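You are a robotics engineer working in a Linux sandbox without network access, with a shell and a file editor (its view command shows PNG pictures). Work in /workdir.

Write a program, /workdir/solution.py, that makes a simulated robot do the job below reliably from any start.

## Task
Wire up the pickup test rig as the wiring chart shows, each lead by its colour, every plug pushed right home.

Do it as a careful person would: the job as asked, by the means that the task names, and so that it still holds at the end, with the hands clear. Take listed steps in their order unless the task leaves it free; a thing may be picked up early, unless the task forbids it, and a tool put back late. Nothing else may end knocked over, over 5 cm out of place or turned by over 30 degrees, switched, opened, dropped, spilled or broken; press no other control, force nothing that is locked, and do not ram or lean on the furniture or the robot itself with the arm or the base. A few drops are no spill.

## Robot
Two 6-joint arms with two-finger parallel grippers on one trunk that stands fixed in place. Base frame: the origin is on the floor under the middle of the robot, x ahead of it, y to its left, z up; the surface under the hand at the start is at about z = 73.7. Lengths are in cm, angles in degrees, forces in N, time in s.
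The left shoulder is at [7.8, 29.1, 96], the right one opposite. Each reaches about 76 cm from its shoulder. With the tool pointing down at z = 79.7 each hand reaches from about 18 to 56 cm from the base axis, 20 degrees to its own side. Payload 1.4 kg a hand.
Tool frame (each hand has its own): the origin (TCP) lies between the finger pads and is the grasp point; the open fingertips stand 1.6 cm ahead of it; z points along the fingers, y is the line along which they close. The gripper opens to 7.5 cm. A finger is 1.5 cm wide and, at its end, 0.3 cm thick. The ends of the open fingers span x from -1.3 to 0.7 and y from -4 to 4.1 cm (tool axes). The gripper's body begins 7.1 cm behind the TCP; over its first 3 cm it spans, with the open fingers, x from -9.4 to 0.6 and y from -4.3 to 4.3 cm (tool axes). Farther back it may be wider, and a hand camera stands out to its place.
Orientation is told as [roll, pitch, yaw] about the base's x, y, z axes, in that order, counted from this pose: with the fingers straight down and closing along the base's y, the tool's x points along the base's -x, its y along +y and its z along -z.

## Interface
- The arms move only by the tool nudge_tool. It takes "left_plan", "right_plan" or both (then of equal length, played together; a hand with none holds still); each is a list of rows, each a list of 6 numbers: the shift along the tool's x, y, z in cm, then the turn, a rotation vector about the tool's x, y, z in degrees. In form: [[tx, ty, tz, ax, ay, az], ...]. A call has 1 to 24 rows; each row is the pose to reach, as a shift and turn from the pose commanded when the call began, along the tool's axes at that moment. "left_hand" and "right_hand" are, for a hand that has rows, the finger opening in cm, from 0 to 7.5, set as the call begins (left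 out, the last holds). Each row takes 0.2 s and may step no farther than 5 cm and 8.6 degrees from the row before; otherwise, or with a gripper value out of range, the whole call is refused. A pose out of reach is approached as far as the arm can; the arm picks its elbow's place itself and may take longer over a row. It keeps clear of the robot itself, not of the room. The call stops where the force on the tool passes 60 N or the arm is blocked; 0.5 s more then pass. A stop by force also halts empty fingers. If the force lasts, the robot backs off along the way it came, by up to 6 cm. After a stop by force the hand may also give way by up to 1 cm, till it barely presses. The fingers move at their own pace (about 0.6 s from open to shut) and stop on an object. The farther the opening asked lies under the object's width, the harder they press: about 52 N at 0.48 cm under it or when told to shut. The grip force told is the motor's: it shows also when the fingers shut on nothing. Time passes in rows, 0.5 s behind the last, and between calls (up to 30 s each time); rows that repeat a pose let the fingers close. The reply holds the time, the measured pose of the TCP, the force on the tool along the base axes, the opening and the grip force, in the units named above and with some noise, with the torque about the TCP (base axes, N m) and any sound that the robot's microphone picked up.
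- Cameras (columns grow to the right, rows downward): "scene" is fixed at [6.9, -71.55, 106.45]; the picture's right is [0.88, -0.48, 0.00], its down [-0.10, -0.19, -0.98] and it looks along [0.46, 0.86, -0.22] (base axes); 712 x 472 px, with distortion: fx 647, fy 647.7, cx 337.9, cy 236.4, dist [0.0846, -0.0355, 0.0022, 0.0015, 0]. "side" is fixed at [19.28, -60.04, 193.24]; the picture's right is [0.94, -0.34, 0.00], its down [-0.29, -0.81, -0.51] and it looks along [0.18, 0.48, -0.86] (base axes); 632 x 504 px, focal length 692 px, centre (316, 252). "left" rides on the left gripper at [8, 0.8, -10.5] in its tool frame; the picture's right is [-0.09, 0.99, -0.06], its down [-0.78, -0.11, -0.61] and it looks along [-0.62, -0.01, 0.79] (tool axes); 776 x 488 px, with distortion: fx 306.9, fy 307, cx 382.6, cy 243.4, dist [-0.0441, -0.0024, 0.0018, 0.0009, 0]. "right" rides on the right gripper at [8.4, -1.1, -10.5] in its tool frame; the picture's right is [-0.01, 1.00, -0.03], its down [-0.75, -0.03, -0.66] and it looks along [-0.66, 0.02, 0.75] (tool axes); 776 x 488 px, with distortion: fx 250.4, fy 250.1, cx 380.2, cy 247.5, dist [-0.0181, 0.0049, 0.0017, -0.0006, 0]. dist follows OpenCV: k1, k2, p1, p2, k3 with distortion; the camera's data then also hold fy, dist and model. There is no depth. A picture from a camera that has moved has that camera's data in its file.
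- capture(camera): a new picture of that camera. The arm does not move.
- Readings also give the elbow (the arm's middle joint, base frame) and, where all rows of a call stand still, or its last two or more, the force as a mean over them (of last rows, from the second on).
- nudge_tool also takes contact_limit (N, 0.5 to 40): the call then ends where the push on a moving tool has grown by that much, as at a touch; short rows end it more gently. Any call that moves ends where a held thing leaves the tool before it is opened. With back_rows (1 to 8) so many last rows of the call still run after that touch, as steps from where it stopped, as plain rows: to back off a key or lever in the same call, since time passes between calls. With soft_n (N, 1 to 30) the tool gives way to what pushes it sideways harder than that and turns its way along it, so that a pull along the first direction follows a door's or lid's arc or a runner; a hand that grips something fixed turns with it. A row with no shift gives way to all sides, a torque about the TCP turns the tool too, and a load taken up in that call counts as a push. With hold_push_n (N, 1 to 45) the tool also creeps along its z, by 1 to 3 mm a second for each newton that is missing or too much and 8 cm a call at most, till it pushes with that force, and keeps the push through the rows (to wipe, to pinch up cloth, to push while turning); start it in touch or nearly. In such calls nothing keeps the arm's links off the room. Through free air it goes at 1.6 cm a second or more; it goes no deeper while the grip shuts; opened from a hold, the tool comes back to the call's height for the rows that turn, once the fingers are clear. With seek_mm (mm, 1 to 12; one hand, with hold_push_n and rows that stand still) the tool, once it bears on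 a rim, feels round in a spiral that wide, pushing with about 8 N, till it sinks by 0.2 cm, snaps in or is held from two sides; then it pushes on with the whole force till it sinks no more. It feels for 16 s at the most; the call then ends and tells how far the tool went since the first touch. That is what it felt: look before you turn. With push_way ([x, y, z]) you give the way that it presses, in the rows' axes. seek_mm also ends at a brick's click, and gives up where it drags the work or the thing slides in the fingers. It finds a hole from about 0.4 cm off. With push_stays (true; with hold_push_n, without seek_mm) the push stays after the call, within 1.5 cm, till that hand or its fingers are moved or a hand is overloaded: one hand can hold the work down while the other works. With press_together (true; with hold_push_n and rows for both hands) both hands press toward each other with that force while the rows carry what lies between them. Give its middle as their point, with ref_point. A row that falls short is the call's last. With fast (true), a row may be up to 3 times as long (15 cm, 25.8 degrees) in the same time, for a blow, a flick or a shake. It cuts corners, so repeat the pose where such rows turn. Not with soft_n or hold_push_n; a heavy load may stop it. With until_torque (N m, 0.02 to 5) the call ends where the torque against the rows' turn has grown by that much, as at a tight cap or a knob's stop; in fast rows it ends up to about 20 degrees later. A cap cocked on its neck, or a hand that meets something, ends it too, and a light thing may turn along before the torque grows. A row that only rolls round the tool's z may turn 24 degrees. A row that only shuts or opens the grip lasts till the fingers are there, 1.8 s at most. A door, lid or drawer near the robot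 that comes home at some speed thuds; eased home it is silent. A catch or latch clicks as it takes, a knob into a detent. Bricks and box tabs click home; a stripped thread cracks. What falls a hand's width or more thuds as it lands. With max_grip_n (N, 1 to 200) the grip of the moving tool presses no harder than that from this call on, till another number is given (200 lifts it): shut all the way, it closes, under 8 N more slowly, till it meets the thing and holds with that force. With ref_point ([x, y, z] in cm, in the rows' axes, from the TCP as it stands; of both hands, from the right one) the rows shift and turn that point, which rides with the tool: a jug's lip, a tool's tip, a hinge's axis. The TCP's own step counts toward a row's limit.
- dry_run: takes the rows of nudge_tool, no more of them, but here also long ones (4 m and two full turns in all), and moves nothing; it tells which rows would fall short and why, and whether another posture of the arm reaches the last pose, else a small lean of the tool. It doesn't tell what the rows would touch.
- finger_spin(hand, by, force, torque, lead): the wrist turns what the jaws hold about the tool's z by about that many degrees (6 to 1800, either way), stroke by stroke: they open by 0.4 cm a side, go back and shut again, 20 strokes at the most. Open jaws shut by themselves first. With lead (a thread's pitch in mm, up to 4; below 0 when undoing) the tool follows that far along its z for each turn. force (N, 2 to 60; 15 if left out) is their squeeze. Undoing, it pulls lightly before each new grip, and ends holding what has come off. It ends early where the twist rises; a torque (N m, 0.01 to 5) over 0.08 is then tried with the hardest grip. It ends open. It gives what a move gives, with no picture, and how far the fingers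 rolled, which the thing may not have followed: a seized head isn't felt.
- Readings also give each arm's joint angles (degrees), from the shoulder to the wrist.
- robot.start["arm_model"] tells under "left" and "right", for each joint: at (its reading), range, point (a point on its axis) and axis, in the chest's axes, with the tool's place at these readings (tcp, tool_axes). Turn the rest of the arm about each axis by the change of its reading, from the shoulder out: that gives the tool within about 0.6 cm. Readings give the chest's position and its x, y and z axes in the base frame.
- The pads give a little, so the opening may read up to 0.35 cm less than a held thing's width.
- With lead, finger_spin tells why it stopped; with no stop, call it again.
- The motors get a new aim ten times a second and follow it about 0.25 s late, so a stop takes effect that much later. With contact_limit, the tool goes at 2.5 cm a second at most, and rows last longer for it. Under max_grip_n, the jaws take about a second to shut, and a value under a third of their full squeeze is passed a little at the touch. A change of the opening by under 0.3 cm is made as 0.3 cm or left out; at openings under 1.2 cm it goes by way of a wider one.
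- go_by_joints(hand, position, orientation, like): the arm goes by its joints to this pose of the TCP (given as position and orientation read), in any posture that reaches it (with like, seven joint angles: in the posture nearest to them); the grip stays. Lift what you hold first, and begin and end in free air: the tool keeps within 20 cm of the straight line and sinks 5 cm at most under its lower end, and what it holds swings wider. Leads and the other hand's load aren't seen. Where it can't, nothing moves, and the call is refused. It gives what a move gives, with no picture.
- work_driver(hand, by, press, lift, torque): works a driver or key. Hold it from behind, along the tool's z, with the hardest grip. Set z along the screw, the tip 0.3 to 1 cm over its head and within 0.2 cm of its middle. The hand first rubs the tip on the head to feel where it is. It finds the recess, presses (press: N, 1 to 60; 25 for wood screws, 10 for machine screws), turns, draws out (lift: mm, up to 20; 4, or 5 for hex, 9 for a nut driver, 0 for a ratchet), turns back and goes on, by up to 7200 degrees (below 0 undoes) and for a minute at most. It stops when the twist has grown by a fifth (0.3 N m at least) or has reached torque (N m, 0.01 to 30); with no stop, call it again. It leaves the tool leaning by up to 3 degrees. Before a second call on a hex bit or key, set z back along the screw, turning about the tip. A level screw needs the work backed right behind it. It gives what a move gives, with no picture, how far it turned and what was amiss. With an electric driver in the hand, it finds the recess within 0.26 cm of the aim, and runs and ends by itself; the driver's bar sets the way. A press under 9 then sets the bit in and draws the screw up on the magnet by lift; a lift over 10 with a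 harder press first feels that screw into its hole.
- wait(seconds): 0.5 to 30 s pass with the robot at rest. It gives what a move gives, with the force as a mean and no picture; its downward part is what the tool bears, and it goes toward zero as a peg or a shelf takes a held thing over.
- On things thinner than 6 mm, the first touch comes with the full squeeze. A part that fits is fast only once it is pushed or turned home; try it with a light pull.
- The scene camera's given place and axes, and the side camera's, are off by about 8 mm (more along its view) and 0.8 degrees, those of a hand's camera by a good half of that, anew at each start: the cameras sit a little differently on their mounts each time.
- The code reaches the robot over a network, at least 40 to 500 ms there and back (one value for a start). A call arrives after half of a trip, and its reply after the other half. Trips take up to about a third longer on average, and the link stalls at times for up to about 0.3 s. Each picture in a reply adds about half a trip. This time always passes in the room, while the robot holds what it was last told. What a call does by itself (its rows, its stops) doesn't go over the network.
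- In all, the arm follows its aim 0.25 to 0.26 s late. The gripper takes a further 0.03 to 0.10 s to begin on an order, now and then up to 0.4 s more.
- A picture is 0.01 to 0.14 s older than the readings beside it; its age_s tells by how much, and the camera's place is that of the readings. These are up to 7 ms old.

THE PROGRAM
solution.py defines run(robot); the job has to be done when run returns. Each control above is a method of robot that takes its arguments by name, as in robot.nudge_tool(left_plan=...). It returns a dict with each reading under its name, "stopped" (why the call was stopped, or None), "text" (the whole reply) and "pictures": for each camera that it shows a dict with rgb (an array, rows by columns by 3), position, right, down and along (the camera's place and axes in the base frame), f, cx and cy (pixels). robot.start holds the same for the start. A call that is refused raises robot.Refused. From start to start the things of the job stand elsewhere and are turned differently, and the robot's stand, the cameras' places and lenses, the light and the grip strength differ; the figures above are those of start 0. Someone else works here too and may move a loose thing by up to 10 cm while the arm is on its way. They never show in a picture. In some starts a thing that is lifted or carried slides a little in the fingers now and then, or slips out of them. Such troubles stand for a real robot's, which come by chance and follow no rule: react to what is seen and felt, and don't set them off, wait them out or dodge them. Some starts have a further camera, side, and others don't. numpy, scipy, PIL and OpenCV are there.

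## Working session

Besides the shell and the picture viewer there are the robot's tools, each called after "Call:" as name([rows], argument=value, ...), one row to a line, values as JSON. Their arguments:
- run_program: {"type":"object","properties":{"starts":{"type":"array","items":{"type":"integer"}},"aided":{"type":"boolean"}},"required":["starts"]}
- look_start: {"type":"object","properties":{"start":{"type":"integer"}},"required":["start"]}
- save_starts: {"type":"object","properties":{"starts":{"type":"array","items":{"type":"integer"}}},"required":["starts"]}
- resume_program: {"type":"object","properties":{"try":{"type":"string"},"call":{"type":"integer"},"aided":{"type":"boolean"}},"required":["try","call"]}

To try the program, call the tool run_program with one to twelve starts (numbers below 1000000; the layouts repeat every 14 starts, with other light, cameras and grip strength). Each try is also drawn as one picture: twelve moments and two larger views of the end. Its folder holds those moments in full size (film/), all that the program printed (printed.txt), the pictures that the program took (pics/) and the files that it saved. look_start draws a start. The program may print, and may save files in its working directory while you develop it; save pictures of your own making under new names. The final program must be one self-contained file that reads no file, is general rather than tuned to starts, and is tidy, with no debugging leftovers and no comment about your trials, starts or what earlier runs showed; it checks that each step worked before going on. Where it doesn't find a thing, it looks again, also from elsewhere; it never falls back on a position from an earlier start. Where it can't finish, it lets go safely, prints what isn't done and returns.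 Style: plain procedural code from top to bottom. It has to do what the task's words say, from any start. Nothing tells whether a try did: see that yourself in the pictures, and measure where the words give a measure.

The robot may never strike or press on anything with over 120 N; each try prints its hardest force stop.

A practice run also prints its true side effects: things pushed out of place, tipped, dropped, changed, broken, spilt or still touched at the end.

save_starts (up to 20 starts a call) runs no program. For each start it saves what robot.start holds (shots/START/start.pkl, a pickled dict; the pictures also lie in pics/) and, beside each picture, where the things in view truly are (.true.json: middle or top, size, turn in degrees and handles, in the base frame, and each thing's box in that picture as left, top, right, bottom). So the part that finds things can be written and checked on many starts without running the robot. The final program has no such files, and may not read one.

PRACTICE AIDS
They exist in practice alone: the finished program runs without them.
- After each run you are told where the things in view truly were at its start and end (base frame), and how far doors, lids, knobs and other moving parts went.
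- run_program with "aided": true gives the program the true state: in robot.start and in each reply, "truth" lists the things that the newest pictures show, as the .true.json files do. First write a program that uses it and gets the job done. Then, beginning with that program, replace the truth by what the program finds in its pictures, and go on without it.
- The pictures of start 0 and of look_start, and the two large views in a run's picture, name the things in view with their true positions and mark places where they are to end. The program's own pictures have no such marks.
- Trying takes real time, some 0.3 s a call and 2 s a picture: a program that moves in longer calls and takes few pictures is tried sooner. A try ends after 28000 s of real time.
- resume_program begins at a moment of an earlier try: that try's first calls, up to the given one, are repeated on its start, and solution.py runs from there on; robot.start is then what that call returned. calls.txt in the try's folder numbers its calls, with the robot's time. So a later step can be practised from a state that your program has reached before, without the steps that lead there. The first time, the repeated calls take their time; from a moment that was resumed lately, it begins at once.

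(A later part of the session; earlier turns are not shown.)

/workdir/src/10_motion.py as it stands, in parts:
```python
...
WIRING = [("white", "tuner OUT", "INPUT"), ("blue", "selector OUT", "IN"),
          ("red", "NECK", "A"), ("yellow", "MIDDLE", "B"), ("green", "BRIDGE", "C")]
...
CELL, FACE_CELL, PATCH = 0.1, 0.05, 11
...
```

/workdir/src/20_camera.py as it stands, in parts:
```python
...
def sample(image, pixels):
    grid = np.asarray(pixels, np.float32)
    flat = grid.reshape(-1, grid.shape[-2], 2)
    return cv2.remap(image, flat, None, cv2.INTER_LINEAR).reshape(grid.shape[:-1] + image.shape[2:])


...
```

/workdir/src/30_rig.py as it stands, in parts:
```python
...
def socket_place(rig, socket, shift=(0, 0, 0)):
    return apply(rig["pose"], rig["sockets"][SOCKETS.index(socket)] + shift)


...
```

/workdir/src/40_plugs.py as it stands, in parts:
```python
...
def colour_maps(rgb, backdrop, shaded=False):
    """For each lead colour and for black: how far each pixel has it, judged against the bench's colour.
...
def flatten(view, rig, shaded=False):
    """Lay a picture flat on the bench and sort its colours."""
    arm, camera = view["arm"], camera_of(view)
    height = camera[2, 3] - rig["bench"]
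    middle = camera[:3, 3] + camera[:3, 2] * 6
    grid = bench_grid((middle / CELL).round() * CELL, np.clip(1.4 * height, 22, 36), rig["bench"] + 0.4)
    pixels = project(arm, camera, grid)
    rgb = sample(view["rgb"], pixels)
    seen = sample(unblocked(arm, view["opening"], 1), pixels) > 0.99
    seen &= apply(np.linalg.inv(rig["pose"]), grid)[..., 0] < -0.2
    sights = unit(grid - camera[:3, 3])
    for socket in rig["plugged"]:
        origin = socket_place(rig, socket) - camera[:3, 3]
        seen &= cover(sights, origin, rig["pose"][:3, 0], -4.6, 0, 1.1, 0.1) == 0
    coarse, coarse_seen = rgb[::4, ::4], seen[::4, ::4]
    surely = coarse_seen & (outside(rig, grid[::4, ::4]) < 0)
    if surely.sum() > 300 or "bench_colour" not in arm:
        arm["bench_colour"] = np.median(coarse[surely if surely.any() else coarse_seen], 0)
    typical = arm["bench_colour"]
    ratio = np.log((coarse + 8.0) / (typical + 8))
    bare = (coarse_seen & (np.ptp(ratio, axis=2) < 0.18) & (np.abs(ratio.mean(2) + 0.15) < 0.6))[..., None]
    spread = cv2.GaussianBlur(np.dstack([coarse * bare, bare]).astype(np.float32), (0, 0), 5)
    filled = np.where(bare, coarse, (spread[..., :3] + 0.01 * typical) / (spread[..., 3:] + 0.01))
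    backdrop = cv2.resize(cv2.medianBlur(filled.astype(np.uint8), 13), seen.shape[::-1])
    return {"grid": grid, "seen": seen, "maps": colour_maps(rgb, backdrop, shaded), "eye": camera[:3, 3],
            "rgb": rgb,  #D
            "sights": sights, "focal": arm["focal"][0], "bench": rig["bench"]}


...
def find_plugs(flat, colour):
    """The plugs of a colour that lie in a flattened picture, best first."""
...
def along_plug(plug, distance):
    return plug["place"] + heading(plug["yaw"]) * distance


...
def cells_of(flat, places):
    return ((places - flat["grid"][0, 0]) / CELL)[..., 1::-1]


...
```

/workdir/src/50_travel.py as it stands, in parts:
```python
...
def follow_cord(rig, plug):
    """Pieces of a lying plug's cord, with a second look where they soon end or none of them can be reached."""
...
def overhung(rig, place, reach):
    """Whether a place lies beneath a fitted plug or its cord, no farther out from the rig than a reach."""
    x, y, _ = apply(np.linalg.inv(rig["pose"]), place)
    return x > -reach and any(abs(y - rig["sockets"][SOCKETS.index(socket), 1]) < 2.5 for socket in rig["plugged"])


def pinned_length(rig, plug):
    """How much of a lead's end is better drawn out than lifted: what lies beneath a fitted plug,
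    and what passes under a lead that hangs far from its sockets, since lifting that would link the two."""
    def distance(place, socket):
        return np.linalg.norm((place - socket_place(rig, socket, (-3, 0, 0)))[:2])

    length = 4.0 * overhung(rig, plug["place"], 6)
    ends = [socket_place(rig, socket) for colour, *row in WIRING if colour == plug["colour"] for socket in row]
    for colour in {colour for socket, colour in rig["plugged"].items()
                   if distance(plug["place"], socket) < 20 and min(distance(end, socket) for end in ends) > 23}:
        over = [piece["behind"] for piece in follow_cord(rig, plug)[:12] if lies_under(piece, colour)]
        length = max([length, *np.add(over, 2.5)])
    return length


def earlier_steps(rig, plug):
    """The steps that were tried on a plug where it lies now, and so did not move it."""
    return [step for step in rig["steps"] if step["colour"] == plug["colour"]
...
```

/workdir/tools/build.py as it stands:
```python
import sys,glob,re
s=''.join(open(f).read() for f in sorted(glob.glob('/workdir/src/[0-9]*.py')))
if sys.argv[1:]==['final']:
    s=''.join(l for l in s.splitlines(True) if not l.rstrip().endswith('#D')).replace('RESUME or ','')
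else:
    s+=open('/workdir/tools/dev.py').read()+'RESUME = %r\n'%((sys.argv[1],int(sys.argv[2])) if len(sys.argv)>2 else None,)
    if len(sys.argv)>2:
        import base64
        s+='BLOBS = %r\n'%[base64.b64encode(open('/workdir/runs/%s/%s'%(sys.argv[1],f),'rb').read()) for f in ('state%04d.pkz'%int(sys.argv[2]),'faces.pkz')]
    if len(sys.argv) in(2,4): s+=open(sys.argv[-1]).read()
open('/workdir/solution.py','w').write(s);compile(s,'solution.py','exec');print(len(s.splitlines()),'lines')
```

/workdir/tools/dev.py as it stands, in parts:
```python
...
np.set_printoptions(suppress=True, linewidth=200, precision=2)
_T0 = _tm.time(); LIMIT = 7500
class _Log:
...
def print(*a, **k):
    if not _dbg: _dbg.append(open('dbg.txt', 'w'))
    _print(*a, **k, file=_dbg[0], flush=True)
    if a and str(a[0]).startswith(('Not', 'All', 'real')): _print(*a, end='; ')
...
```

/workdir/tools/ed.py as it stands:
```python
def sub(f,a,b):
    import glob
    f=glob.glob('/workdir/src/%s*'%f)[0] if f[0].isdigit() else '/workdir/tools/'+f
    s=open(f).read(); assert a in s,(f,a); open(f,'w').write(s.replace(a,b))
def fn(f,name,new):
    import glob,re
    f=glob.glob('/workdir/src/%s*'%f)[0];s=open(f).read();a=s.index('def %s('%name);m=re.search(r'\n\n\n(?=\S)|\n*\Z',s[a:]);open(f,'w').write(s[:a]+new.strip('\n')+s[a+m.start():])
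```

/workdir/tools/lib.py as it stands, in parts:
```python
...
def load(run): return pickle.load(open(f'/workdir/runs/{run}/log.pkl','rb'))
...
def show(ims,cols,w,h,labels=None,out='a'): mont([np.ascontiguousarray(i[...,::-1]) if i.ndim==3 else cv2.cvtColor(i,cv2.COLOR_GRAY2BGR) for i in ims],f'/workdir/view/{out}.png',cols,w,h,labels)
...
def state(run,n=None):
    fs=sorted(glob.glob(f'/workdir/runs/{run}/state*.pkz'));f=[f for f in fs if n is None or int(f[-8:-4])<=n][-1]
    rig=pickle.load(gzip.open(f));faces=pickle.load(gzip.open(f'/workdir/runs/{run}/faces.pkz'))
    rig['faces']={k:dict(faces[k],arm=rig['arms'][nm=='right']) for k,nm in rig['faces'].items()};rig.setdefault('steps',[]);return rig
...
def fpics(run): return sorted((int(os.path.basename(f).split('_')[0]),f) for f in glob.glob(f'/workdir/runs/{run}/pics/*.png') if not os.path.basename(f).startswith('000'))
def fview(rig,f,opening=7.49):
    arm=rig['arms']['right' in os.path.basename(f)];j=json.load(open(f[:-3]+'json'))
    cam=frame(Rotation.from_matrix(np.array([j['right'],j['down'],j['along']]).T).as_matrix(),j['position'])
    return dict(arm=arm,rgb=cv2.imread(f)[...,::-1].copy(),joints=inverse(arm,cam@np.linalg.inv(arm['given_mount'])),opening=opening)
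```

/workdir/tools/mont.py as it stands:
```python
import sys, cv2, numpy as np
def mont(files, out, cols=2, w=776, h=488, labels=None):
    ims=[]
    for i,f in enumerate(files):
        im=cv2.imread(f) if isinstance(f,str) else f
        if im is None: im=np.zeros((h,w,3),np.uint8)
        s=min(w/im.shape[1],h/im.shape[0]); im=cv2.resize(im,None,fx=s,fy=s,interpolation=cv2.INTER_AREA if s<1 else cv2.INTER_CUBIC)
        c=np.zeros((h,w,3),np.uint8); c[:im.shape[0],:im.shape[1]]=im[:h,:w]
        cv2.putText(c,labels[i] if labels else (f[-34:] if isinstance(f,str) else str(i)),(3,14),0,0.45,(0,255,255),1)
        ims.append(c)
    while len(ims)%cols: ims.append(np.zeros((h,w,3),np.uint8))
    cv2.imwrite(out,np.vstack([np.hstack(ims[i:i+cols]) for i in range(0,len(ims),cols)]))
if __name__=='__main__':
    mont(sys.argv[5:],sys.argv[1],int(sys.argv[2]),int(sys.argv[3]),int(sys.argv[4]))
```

```bash
cd /workdir && grep -B2 "^SHORT" runs/0[1-9]*/dbg.txt | grep -v "^--" | cut -c1-175 | tail -40; echo; cat runs/02[5-9]*/dbg.txt runs/03*/dbg.txt | grep -B1 "^  width" | grep "down" | python3 -c "
import sys,re,numpy as np
F=[];D=[]
for l in sys.stdin:
    v=[float(x) for x in re.findall(r'-?\d+\.\d*',l)];F.append(v[-1]);D.append(v[0])
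F=np.array(F);print(len(F),np.percentile(F,[10,50,75,90,97,100]),np.unique(D,return_counts=True))"; python3 tools/steps.py -o 035 | cut -c1-260
```

```text
runs/023_start4/dbg.txt:SHORT right None ["right hand out of reach, approached as far as the arm can: row 3 (row 3: the arm would meet the robot's body; short by 0.5 cm and 5.
runs/023_start5/dbg.txt-    push 36 reached 0.00 [ 3.51 -0.29  0.7 ] [-34.4   4.3  -0.4] 1.29 TRUE [48.1, -39.0, 79.0] 175 91
runs/023_start5/dbg.txt-    push 39 reached 0.00 [ 3.55 -0.29  0.74] [-35.6   3.5   0.4] 1.29 TRUE [48.1, -39.0, 79.0] 175 91
runs/023_start5/dbg.txt:SHORT right stopped in row 2 (right hand): the arm was blocked; the commanded pose is now the measured one []
runs/023_start5/dbg.txt-    push 30 reached 0.00 [3.45 0.46 0.49] [-30.1   3.8  -0.1] 1.29 TRUE [48.1, -39.0, 79.0] 174 91
runs/023_start5/dbg.txt-    push 33 reached 0.00 [3.49 0.53 0.55] [-31.8   3.4   0.1] 1.29 TRUE [48.1, -39.0, 79.0] 174 91
runs/023_start5/dbg.txt:SHORT right stopped in row 2 (right hand): the arm was blocked; the commanded pose is now the measured one []
runs/023_start9/dbg.txt-  seen blue [22.59 24.76 74.08] 120 s0.77 #296
runs/023_start9/dbg.txt-  grip {'tilt': 35.0, 'reversed': 0.0, 'roll': 0.0, 'radius': 0.7, 'aside': 0.0, 'along': -0.9, 'opening': 2.8, 'crowding': 0.0} TRUE [22.8, 23.6, 74.0
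runs/023_start9/dbg.txt:SHORT right None ["right hand out of reach, approached as far as the arm can: row 2 (row 2: the arm would meet the robot's body; short by 0.7 cm and 1.
runs/025_start18/dbg.txt-  seen green [31.09 19.45 74.43] 134 s0.16 #1206
runs/025_start18/dbg.txt-  grip {'tilt': 25.0, 'reversed': 0.0, 'roll': 0.0, 'radius': 0.55, 'aside': -0.07, 'along': 1.2, 'opening': 2.35, 'crowding': 0.39} TRUE [23.8, 21.0,
runs/025_start18/dbg.txt:SHORT left None ["left hand out of reach, approached as far as the arm can: row 1 (row 1: the arm would meet the robot's body; short by 1.0 cm and 0.0
runs/025_start20/dbg.txt-  width 0.91
runs/025_start20/dbg.txt-  carried 0.9 [ 0.5  0.3 -0.7]
runs/025_start20/dbg.txt:SHORT left stopped in row 8 (left hand): the held thing left the tool; the commanded pose is now the measured one []
runs/026_start34/dbg.txt-  seen blue [24.21  7.97 75.68] 76 s0.84 #371
runs/026_start34/dbg.txt-  grip {'tilt': 0.0, 'reversed': 1.0, 'roll': 0.0, 'radius': 0.7, 'aside': 0.2, 'along': -0.8, 'opening': 2.4, 'crowding': 0.73} TRUE [24.7, 9.3, 75.7
runs/026_start34/dbg.txt:SHORT left None ["left hand out of reach, approached as far as the arm can: row 1 (row 1: the arm would meet the robot's body; short by 0.6 cm and 0.0
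runs/026_start38/dbg.txt-  seen red [44.06  1.04 74.  ] 18 s0.74 #1828
runs/026_start38/dbg.txt-  grip {'tilt': 0.0, 'reversed': 1.0, 'roll': 0.0, 'radius': 0.55, 'aside': 0.0, 'along': -0.8, 'opening': 2.5, 'crowding': 0.24} TRUE [44.6, 1.1, 74.
runs/026_start38/dbg.txt:SHORT left None ['left hand out of reach, approached as far as the arm can: row 2 (row 2: joint 6 at its end (1 is at the shoulder); short by 0.5 cm a
runs/027_start43/dbg.txt-  seen white [14.   11.39 75.27] 87 s0.52 #174
runs/027_start43/dbg.txt-  grip {'tilt': 15.0, 'reversed': 0.0, 'roll': 0.0, 'radius': 0.7, 'aside': 0.0, 'along': 0.0, 'opening': 2.8, 'crowding': 0.0} TRUE [25.1, 15.7, 75.3
runs/027_start43/dbg.txt:SHORT right None ["right hand out of reach, approached as far as the arm can: row 2 (row 2: the arm would meet the robot's body; short by 0.8 cm and 2
runs/027_start44/dbg.txt-    push 39 reached 0.00 [1.7  0.14 0.91] [-35.8  -2.4   1.6] 0.99 TRUE [44.9, 39.6, 78.6] 11 92
runs/027_start44/dbg.txt-    push 42 reached 0.00 [1.76 0.13 0.95] [-38.5  -3.3   1.7] 0.99 TRUE [44.9, 39.6, 78.6] 11 92
runs/027_start44/dbg.txt:SHORT left stopped in row 2 (left hand): the arm was blocked; the commanded pose is now the measured one []
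runs/034_start104/dbg.txt- plan right [ 17.3 -11.7  75.4] tilt 25 rev 0 -> DRAG6 (array([ 36.04, -25.7 ]), 110) cost 89 cpu 21
runs/034_start104/dbg.txt-  grip {'tilt': 25.0, 'reversed': 0.0, 'roll': 0.0, 'radius': 0.22, 'aside': 0.0, 'along': 0.0, 'opening': 1.84, 'crowding': 0.0} TRUE [44.0, 7.5, 79
runs/034_start104/dbg.txt:SHORT right None ["right hand out of reach, approached as far as the arm can: row 3 (row 3: the arm would meet the robot's body; short by 0.4 cm and 
runs/035_start106/dbg.txt-  seen blue [26.24 18.41 75.53] 167 s0.92 #378
runs/035_start106/dbg.txt-  grip {'tilt': 15.0, 'reversed': 0.0, 'roll': 0.0, 'radius': 0.7, 'aside': 0.0, 'along': 0.0, 'opening': 2.8, 'crowding': 0.0} TRUE [25.8, 17.7, 75.
runs/035_start106/dbg.txt:SHORT right None ["right hand out of reach, approached as far as the arm can: row 2 (row 2: the arm would meet the robot's body; short by 0.4 cm and 
runs/035_start106/dbg.txt-  seen blue [25.52 12.91 75.53] 168 s0.91 #439
runs/035_start106/dbg.txt-  grip {'tilt': 15.0, 'reversed': 0.0, 'roll': 0.0, 'radius': 0.7, 'aside': 0.0, 'along': 0.0, 'opening': 2.8, 'crowding': 0.0} TRUE [25.1, 12.3, 75.
runs/035_start106/dbg.txt:SHORT right None ["right hand out of reach, approached as far as the arm can: row 2 (row 2: the arm would meet the robot's body; short by 0.7 cm and 
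runs/035_start69/dbg.txt-    down 0.1 [-0.3   0.05 -0.02] [-1.  -1.4  8. ]
runs/035_start69/dbg.txt-    down 0.6 [-0.27  0.07 -0.09] [-2.5 -3.3 17. ]
runs/035_start69/dbg.txt:SHORT left stopped in row 1 (left hand): the force on the tool passed its limit at 60 N (the readings are from after the stop); the commanded pose is 

753 [ 4.5    8.4   12.    15.    18.144 24.   ] (array([0.1, 0.6, 1.1]), array([ 35, 713,   5]))
035_start106 28 steps SURVEY:
  w 3 #203 r(30,8)t0r0>24,-16,105 w1.37
  b 2 #369 r(26,18)t15r0>32,-9,-45 SHORT
  b 3 #381 settle l(26,18)t0r1>41,22,75 w1.29
  b 5 #430 r(26,13)t15r0>33,16,30 SHORT
  b 6 #442 settle l(26,13)t0r1>30,21,90 w1.29
  b 7 #469 r(31,21)t35r0>IN w1.29 p2/0 snap16 g-0.14(1.5)
035_start56 18 steps SURVEY:
  w 6 #260 r(36,-27)t35r0>INPUT w1.29 p-7/-8 s0.49 g0.66(1.5) h57,55,44 snap18 g-0.14(1.5)
  y 0 #641 NOTE pinned 11 l(34,-12)t15r1>41,9,45 w0.97 UP
035_start60 27 steps SURVEY:
  w 6 #299 r(34,-20)t35r0>INPUT w1.3 p-5/-5 snap16 g-0.14(1.5)
  y 1 #688 NOTE pinned 13 l(37,3)t0r0>35,21,30 w0.88
  y 3 #786 l(32,-17)t15r0>32,7,45 LOST
  y 6 #863 l(36,-1)t35r0>B w1.0 p0/0 s0.38 g0.3(1.6) h57,45,44 snap18 g-0.1(1.5)
035_start61 22 steps SURVEY:
  b 1 #302 r(29,25)t35r0>selector,OUT LOST
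  y 0 #665 NOTE pinned 13 r(40,-22)t35r0>B w0.99 p-0/0 s0.39 g0.46(1.4) h61,-35,44 snap21 g-0.06(1.5)
  y 1 #733 NOTE pinned 15 r(47,-27)t0r1>DRAG22,26,2,-60 w0.23
035_start62 34 steps SURVEY:
  b 6 #454 l(34,5)t0r0>33,13,45 w1.29
  b 7 #476 r(33,13)t35r0>IN w1.29 p6/6 s0.34 g0.94(1.4) h61,-35,44 snap30 g-0.06(1.3)
  y 0 #739 NOTE pinned 17 r(34,-3)t0r0>DRAG18,36,-33,90 w0.3
  y 1 #764 NOTE pinned 17 r(36,-12)t0r0>DRAG18,27,-41,75 w0.18 NOTE held back [ 9.7 18.3 -5.9] [  4.48  settle NOTE held back [ 12.8  17.5 -27.2] [  3. UP settle NOTE held back [ 7.2 13.3 -6.1] [  3.21  settle
  y 2 #799 l(36,-16)t35r0>B LOST
  y 3 #814 NOTE pinned 13 r(36,-12)t0r1>DRAG16,27,-39,75 w0.57
  y 4 #833 NOTE pinned 12 r(36,-12)t0r1>DRAG18,27,-41,75 w0.23
  y 5 #854 NOTE pinned 6 NOTE pinned 7 NOTE pinned 6 NOTE pinned 7 r(33,-22)t0r1>DRAG6,36,-4,-105 w0.21
  y 6 #880 NOTE pinned 7 r(35,-26)t0r0>DRAG8,32,-6,-75 w0.21
  y 7 #911 NOTE pinned 6 l(32,-15)t0r0>DRAG10,24,8,-75 w0.23
  y 8 #935 NOTE pinned 6 l(37,-7)t35r0>B w0.99 p-2/-2 s0.35 g0.3(1.3) h61,45,44 snap27 g-0.1(1.1)
  y 9 #1007 NOTE pinned 6 l(29,-7)t0r0>DRAG10,27,10,-90 w0.21
  y 10 #1034 l(27,1)t35r0>MIDDLE w0.99 p3/2 s0.44 g0.26(1.3) h52,-55,40 snap24 g-0.1(1.3)
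  g 2 #1191 r(16,6)t-28r1>DRAG20,33,-20,120 w0.23 NOTE held back [-3.6 -1.   3.2] [ 0.24 -
  g 3 #1218 settle l(22,-4)t-15r1>32,40,105 w0.99 UP
035_start67 21 steps SURVEY:
  g 2 #878 l(29,-6)t0r1>38,40,90 w0.97 NOTE held back [ 8.6 10.3 -8.8] [ 3.48   UP settle NOTE held back [  1.9 -10.1  -2.2] [-3.0 settle
  g 4 #935 l(36,37)t0r0>27,40,105 w0.97 NOTE held back [12.3 -7.  -3.7] [-3.09 - settle UP
035_start69 22 steps SURVEY:
  b 2 #363 l(24,34)t0r1>35,1,15 SHORT
  b 3 #377 settle l(24,34)t25r0>36,-12,0 w1.29
035_start74 20 steps SURVEY:
  y 0 #562 NOTE pinned 15 r(22,-20)t-15r1>35,3,-15 w0.99 UP
  y 1 #602 l(35,3)t35r0>B w0.99 p-12/-12 s0.38 g0.3(1.5) h57,45,44 NOMATCH snap15 g-0.18(1.4)
  g 0 #749 r(23,-3)t35r0>C w1.0 p2/2 s2.11 BACK p2/2 s2.18 BACK p2/3 snap10 g-0.02(1.2)
035_start75 19 steps SURVEY:
  y 0 #537 NOTE pinned 8 r(40,-22)t35r0>B w1.01 p-1/0 snap10 g-0.1(1.5)
  y 1 #581 NOTE pinned 8 r(43,-26)t0r0>DRAG8,32,-9,-60 w0.22
035_start76 29 steps SURVEY:
  b 2 #318 r(25,30)t35r0>IN LOST
  r 5 #541 l(35,33)t0r0>33,21,-45 w1.12
  r 6 #565 l(33,21)t0r0>30,31,60 w1.01
  r 7 #589 l(31,30)t35r0>NECK w0.97 p-1/0 snap17 g-0.06(1.6)
  y 0 #628 NOTE pinned 17 l(33,-1)t0r1>32,12,45 w1.01
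  g 0 #768 r(16,6)t-28r1>DRAG20,33,-20,120 w0.22 NOTE held back [-5.2  0.9  4.1] [ 0.04 -
  g 1 #795 settle l(21,13)t0r1>roll-20,30,19,60 w0.97
  g 6 #960 l(28,4)t35r0>C w1.01 p-0/1 snap17 g0.02(1.4)
```

```bash
cd /workdir && python3 - <<'E'
exec(open('/workdir/tools/ed.py').read())
fn('40','lies_under','''def crossed_by(flat, colour, start, end):
    """Whether a lead of a colour is seen to cross a straight line on the bench."""
    places = np.linspace(start, end, 2 + round(np.linalg.norm(end - start) / CELL))
    return sample(flat["maps"][colour] * flat["seen"], cells_of(flat, places[None])).max() > 0.6
''')
fn('50','pinned_length','''def pinned_length(rig, plug):
    """How much of a lead's end is better drawn out than lifted: what lies beneath a fitted plug, and what
    passes under a distant lead that it would be carried back over, since that would link the two."""
    def far_from(place, socket, least):
        return np.linalg.norm((place - socket_place(rig, socket))[:2]) > least

    length = 4.0 * overhung(rig, plug["place"], 6)
    ends = [socket for colour, *row in WIRING if colour == plug["colour"] for socket in row]
    for colour in {colour for socket, colour in rig["plugged"].items() if not far_from(plug["place"], socket, 22)
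                   and all(far_from(socket_place(rig, end), socket, 23) for end in ends)}:
        if any(crossed_by(plug["flat"], colour, plug["place"], socket_place(rig, end, (-14, 0, 0))) for end in ends):
            for piece in follow_cord(rig, plug)[:12]:
                ahead = along_plug(piece, piece["behind"] if piece["behind"] < 4 else 1.0)
                if crossed_by(piece["flat"], colour, piece["place"], ahead):
                    length = max(length, piece["behind"] + 2.5)
    return length
''')
sub('40','''    return {"grid": grid, "seen": seen, "maps": colour_maps(rgb, backdrop, shaded), "eye": camera[:3, 3],
            "rgb": rgb,  #D
            "sights": sights, "focal": arm["focal"][0], "bench": rig["bench"]}''','''    return {"grid": grid.astype(np.float32), "seen": seen, "maps": colour_maps(rgb, backdrop, shaded),
            "rgb": rgb,  #D
            "eye": camera[:3, 3], "sights": sights.astype(np.float32), "focal": arm["focal"][0], "bench": rig["bench"]}''')
E
grep -n '"grid"\]' src/*.py; grep -n lies_under src/*.py; cat tools/mkplans.py; sed -n 1,130p src/50_travel.py
```

```text
src/30_rig.py:163:        grey, _ = face_picture(view, camera, face["grid"])
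src/30_rig.py:174:                places.append(face["grid"][row, column])
src/40_plugs.py:162:    return ((places - flat["grid"][0, 0]) / CELL)[..., 1::-1]
src/50_travel.py:126:    row, column = ((flat["grid"][0, 0, :2] - MAP_CORNER) / CELL).round().astype(int)
src/50_travel.py:261:    grid, own = flat["grid"], flat["maps"][colour] * flat["seen"]
exec(open('/workdir/tools/lib.py').read())
import re
D=[]
for run in sorted(os.path.basename(r) for k in sys.argv[1:] for r in glob.glob(f'/workdir/runs/{k}_*')):
    L=load(run);txt=open(f'/workdir/runs/{run}/dbg.txt').read()
    for blk in txt.split('\n== ')[1:]:
        m=re.match(r"step \('(\w+)', (\d+)\) #(\d+)",blk);g=re.search(r' plan \w+ \[(.*?)\]',blk)
        if not m or not g or m[1]=='white' or int(m[2])>7: continue
        if run[-2:]+m[1] in ('28blue','38red'): continue
        pl=np.array(g[1].split(),float);s=re.search(r'seen \w+ \['+re.escape(g[1])+r'\] (\S+) s\S+ #(\d+)',blk)
        if not s: continue
        rig=pickle.load(gzip.open(f'/workdir/runs/{run}/state%04d.pkz'%int(m[3])));rig['clutter']=None
        i=int(s[2]);h=re.search(r'plan.*?seen \w+ \[(.*?)\] (\S+) s\S+ #(\d+)',blk,re.S)
        D.append(dict(run=run,i=i,rig=rig,view=view_at(rig,L,i),plug=dict(colour=m[1],place=pl,yaw=np.radians(float(s[1])),score=1),hover=view_at(rig,L,int(h[3])) if h else None))
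pickle.dump(D,open('/tmp/plans.pkl','wb'));print(len(D))


# ---------------------------------------------------------------- getting about

def box_distance(points, low, high):
    beyond = np.maximum(np.asarray(low) - points, points - np.asarray(high))
    return np.linalg.norm(np.maximum(beyond, 0), axis=-1) + np.minimum(beyond.max(-1), 0)


def clearance(rig, arm, joints, opening, spared=None):
    """Least gap between the hand with its load and the boxes, the fitted plugs, the chart or the trunk."""
    outline = np.array([[0.5, 0.3, 1.6], [-0.5, 0.3, 1.6]]), np.array([[0.6, 2.9, -5], [-8, 2.6, -6.5]])
    finger = np.linspace(*outline, 6).reshape(-1, 3) + [0, opening / 2, 0]
    half = np.vstack([finger, [[-9.6, 4.3, -7.5], [0.6, 4.3, -7.5]]])
    balls = np.vstack([arm["mount"][:3, 3], arm["wrist"], half, half * [1, -1, 1], *arm["load"]])
    radii = np.r_[2.2, 3.5, np.zeros(len(balls) - 2)]
    local = apply(np.linalg.inv(rig["pose"]) @ true_pose(arm, joints), balls)
    y = dict(zip(SOCKETS, rig["sockets"][:, 1]))
    boxes = [([0, y["PHONES"] - 5, -9], [30, y["BRIDGE"] + 4, 3]), ([1, y["NECK"] - 3, -9], [30, y["BRIDGE"] + 3, 4.6]),
             ([0, y["PHONES"] - 5, -9], [30, y["INPUT"] + 4, 7]), ([17, -45, -9], [60, 35, 40])]
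    boxes += [([-5.5, y[socket] - 0.7, -1.2], [0, y[socket] + 0.7, 0.7])
              for socket in rig["plugged"] if socket != spared]
    gaps = [box_distance(local[:, None], *np.swapaxes(boxes, 0, 1)).min(1)]
    balls = apply(forward(arm, joints), balls)
    balls[0, 0] -= 0.8
    balls[len(balls) - len(arm["load"]):, 0] += 2
    gaps.append(box_distance(balls, [-30, -43.5, 0], [TRUNK_FRONT, 43.5, 85.5]))
    gaps.append(np.maximum(np.hypot(balls[:, 0] - 6, np.abs(balls[:, 1]) - 30) - 6.5, balls[:, 2] - 100))
    return min((np.min(gaps, 0) - radii).min(), local[0, 2] + SOCKET_HEIGHT - radii[0])


def in_range(arm, joints, spare=3):
    low, high = arm["limits"]
    return np.minimum(joints - low, high - joints).min() > np.radians(spare)


def into_range(arm, joints, spare):
    low, high = arm["limits"]
    return np.clip(joints, low + np.radians(spare), high - np.radians(spare))


def reachable(rig, arm, pose, opening, spare=3, gap=0.4):
    joints = joints_for(arm, pose)
    return in_range(arm, joints, spare) and clearance(rig, arm, joints, opening) > gap


def robot_agrees(arm, waypoints):
    stops = [arm["aim"], *waypoints]
    path = [joints for a, b in zip(stops, stops[1:]) for joints in np.linspace(a, b, 1 + 24 // len(waypoints))[1:]]
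    try:
        reply = arm["robot"].dry_run(**{arm["name"] + "_plan": rows_between(arm, arm["aim"], path)})
    except arm["robot"].Refused:
        return False
    if "fall short" in reply["text"]: print("  DRY", reply["text"][:300])  #D
    return "fall short" not in reply["text"]


def raised(rig, arm, joints, height):
    pose = true_pose(arm, joints)
    return joints_for(arm, shifted(pose, UP * max(rig["bench"] + height - apply(pose, TOE)[2], 0)))


def routes(rig, arm, goal, opening):
    """Lists of waypoints to a goal that keep the hand clear, the most direct first."""
    start = into_range(arm, arm["aim"], 0.5)
    middle = (start + goal) / 2
    over = arm["base"] * [1, 1, 0] + heading(middle[0]) * 27 + UP * (rig["bench"] + CARRY + 3)
    detour = joints_for(arm, hand_pose(over, middle[0] - middle[5], 0, TOE))
    least = min(0.8, *(clearance(rig, arm, joints, opening) for joints in (start, goal))) - 0.1
    for height, via in ((CARRY, []), (CARRY + 4, []), (CARRY, [detour]), (CARRY + 9, []), (0, []), (0, [detour])):
        stops = [start, raised(rig, arm, start, height), *via, raised(rig, arm, goal, height), goal]
        level = [raised(rig, arm, joints, height)
                 for a, b in zip(stops[1:-2], stops[2:-1]) for joints in np.linspace(a, b, 4)[:-1]]
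        stops = [stops[0], *level, *stops[-2:]]
        path = [joints for a, b in zip(stops, stops[1:]) for joints in np.linspace(a, b, 5)[1:]]
        if all(in_range(arm, joints, 0) for joints in stops[1:]) and all(
                clearance(rig, arm, joints, opening) > least for joints in path):
            yield stops[1:]


def park(rig, arm):
    if not arm["parked"]:
        rest = hand_pose(np.array([24, 46 * arm["side"], rig["bench"] + 24]), 0.5 * arm["side"])
        arm["parked"] = go_to(rig, arm, rest)
    return arm["parked"]


def go_to(rig, arm, pose, opening=None):
    """Take the hand to a pose by a clear way; with a lead in it, in short stages that feel the cord's pull."""
    goal = joints_for(arm, pose)
    if not in_range(arm, goal, 0):
        return False
    if arm["adrift"]:
        settle(arm)
    if opening is not None and opening < arm["opening"] - 1:
        set_fingers(arm, opening)
    for route in routes(rig, arm, goal, max(opening or 0, arm["opening"])):
        if robot_agrees(arm, route):
            pace = {"stride": 2.2, "rows": 3} if arm["load"] else {}
            return move(arm, route + [goal], opening, **pace)
    print("  NO ROUTE", arm["name"], pose[:3, 3])  #D
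    return False


def travel(rig, arm, pose, opening=None):
    park(rig, arm["other"])
    return go_to(rig, arm, pose, opening)


def set_fingers(arm, opening):
    return move(arm, [arm["aim"]] * 4, opening, pressing=True)


def line(arm, pose, shift, count):
    return [joints_for(arm, shifted(pose, np.asarray(shift) * part)) for part in np.linspace(0, 1, count + 1)[1:]]


def rise(arm, height, opening=None):
    return move(arm, line(arm, true_pose(arm, arm["aim"]), UP * height, 4), opening)


# ---------------------------------------------------------------- looking round

def note_bench(rig, flat):
    """Enter in the bench map what a flattened picture shows from fairly straight above."""
    row, column = ((flat["grid"][0, 0, :2] - MAP_CORNER) / CELL).round().astype(int)
    window = rig["clutter"][row:row + len(flat["seen"]), column:column + len(flat["seen"])]
    fresh = flat["seen"] & (flat["sights"][..., 2] < -0.6)
    if window.shape == fresh.shape:
        window[fresh] = (sum(flat["maps"].values()) > 0.5)[fresh]
```

```bash
cd /workdir && cp /tmp/plans.pkl /tmp/plans_old.pkl && mv runs/035_start56 runs/x035_start56 && OMP_NUM_THREADS=1 python3 tools/mkplans.py 035; mv runs/x035_start56 runs/035_start56; cat > /tmp/t2.py <<'E'
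exec(open('/workdir/tools/lib.py').read())
D=pickle.load(open('/tmp/plans.pkl','rb'))+pickle.load(open('/tmp/plans_old.pkl','rb'));ims=[];lab=[]
def view_of(*a,**k): pass
for run,ns in (('029_start103',(597,640)),('029_start104',(805,))):
    rig=state(run)
    for n,f in fpics(run):
        if n in ns:
            v=fview(rig,f);D=[dict(run=run,i=n,rig=rig,view=v,plug=p) for p in find_plugs(flatten(v,rig),'yellow')[:1]]+D
for d in D:
    if d['plug']['colour'] not in ('yellow','green','red'): continue
    rig=d['rig'];near=np.linalg.norm((d['plug']['place']-socket_place(rig,'tuner OUT',(-6,-4,0)))[:2])<16
    if not near and not overhung(rig,d['plug']['place'],6): continue
    flat=flatten(d['view'],rig);p=dict(d['plug'],flat=flat);k=pinned_length(rig,p)
    im=flat['rgb'].copy();im[~flat['seen']]//=2;cv2.circle(im,tuple(cells_of(flat,p['place']).round().astype(int).tolist()),22,(255,0,255),1)
    ims.append(cv2.getRectSubPix(im,(320,320),tuple(map(float,cells_of(flat,along_plug(p,-3)))))[::-1,::-1]);lab.append('%s #%d pin %.0f'%(d['run'][9:],d['i'],k))
print(len(ims));show(ims[:35],7,220,220,lab[:35])
E
OMP_NUM_THREADS=1 python3 /tmp/t2.py
```

```text
166
36
```

View /workdir/view/a.png

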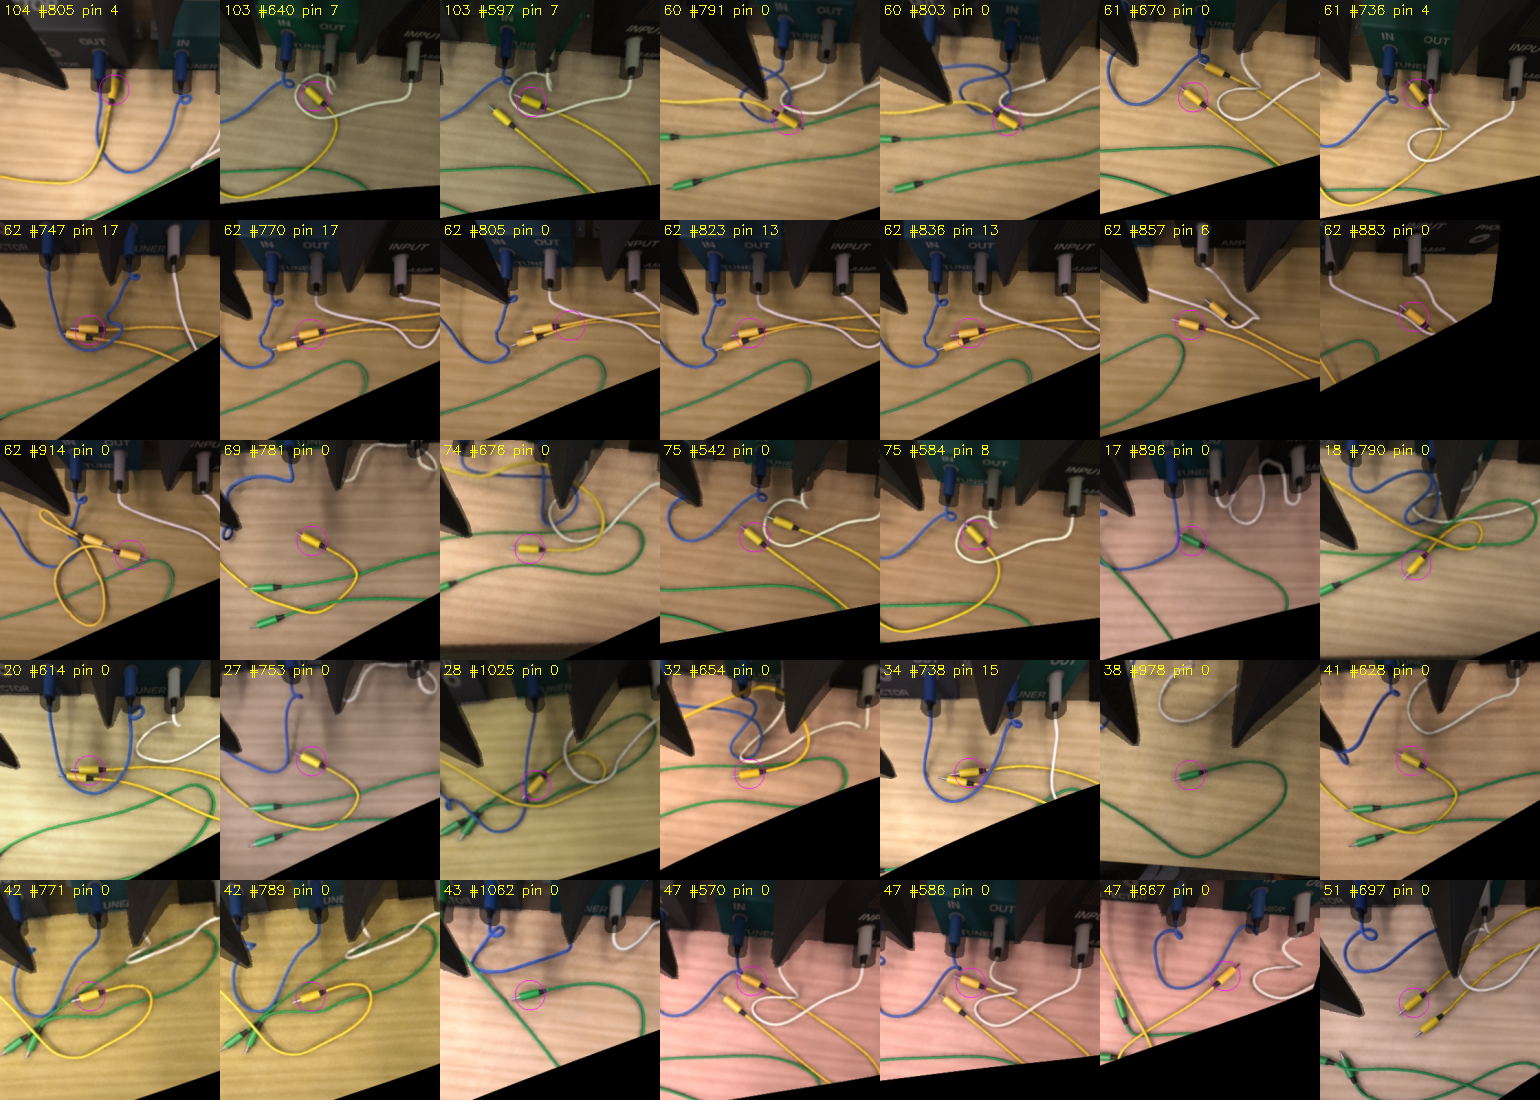

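```bash
cd /workdir && python3 - <<'E'
exec(open('/workdir/tools/ed.py').read())
fn('40','crossed_by','''def crossed_by(flat, colour, start, end):
    """Whether a lead of a colour, and not a mere glint, is seen to cross a straight line on the bench."""
    own = (flat["maps"][colour] > 0.5) & flat["seen"]
    _, patches, sizes, _ = cv2.connectedComponentsWithStats(own.astype(np.uint8))
    cords = own & (sizes[patches, cv2.CC_STAT_AREA] * CELL ** 2 > 1.3)
    places = np.linspace(start, end, 2 + round(np.linalg.norm(end - start) / CELL))
    return sample(cords.astype(np.float32), cells_of(flat, places[None])).max() > 0.6
''')
E
sed -i 's/^print(len(ims));/print([l for l in lab if l[-2:]!=" 0"]);/' /tmp/t2.py; OMP_NUM_THREADS=1 python3 /tmp/t2.py
```

```text
['104 #805 pin 4', '103 #640 pin 7', '103 #597 pin 7', '61 #736 pin 4', '75 #584 pin 8']
```

```bash
cd /workdir && python3 - <<'E'
exec(open('/workdir/tools/ed.py').read())
sub('50','''        if any(crossed_by(plug["flat"], colour, plug["place"], socket_place(rig, end, (-14, 0, 0))) for end in ends):
''','''        goals = [socket_place(rig, end, (-14, 0, 0)) for end in ends]
        if length or any(crossed_by(plug["flat"], colour, plug["place"], goal) for goal in goals):
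''')
E
OMP_NUM_THREADS=1 python3 /tmp/t2.py; python3 tools/build.py && sed -i 's/LIMIT = 7500/LIMIT = 6000/' solution.py
```

```text
['104 #805 pin 4', '103 #640 pin 7', '103 #597 pin 7', '61 #736 pin 15', '75 #584 pin 8']
1767 lines
```

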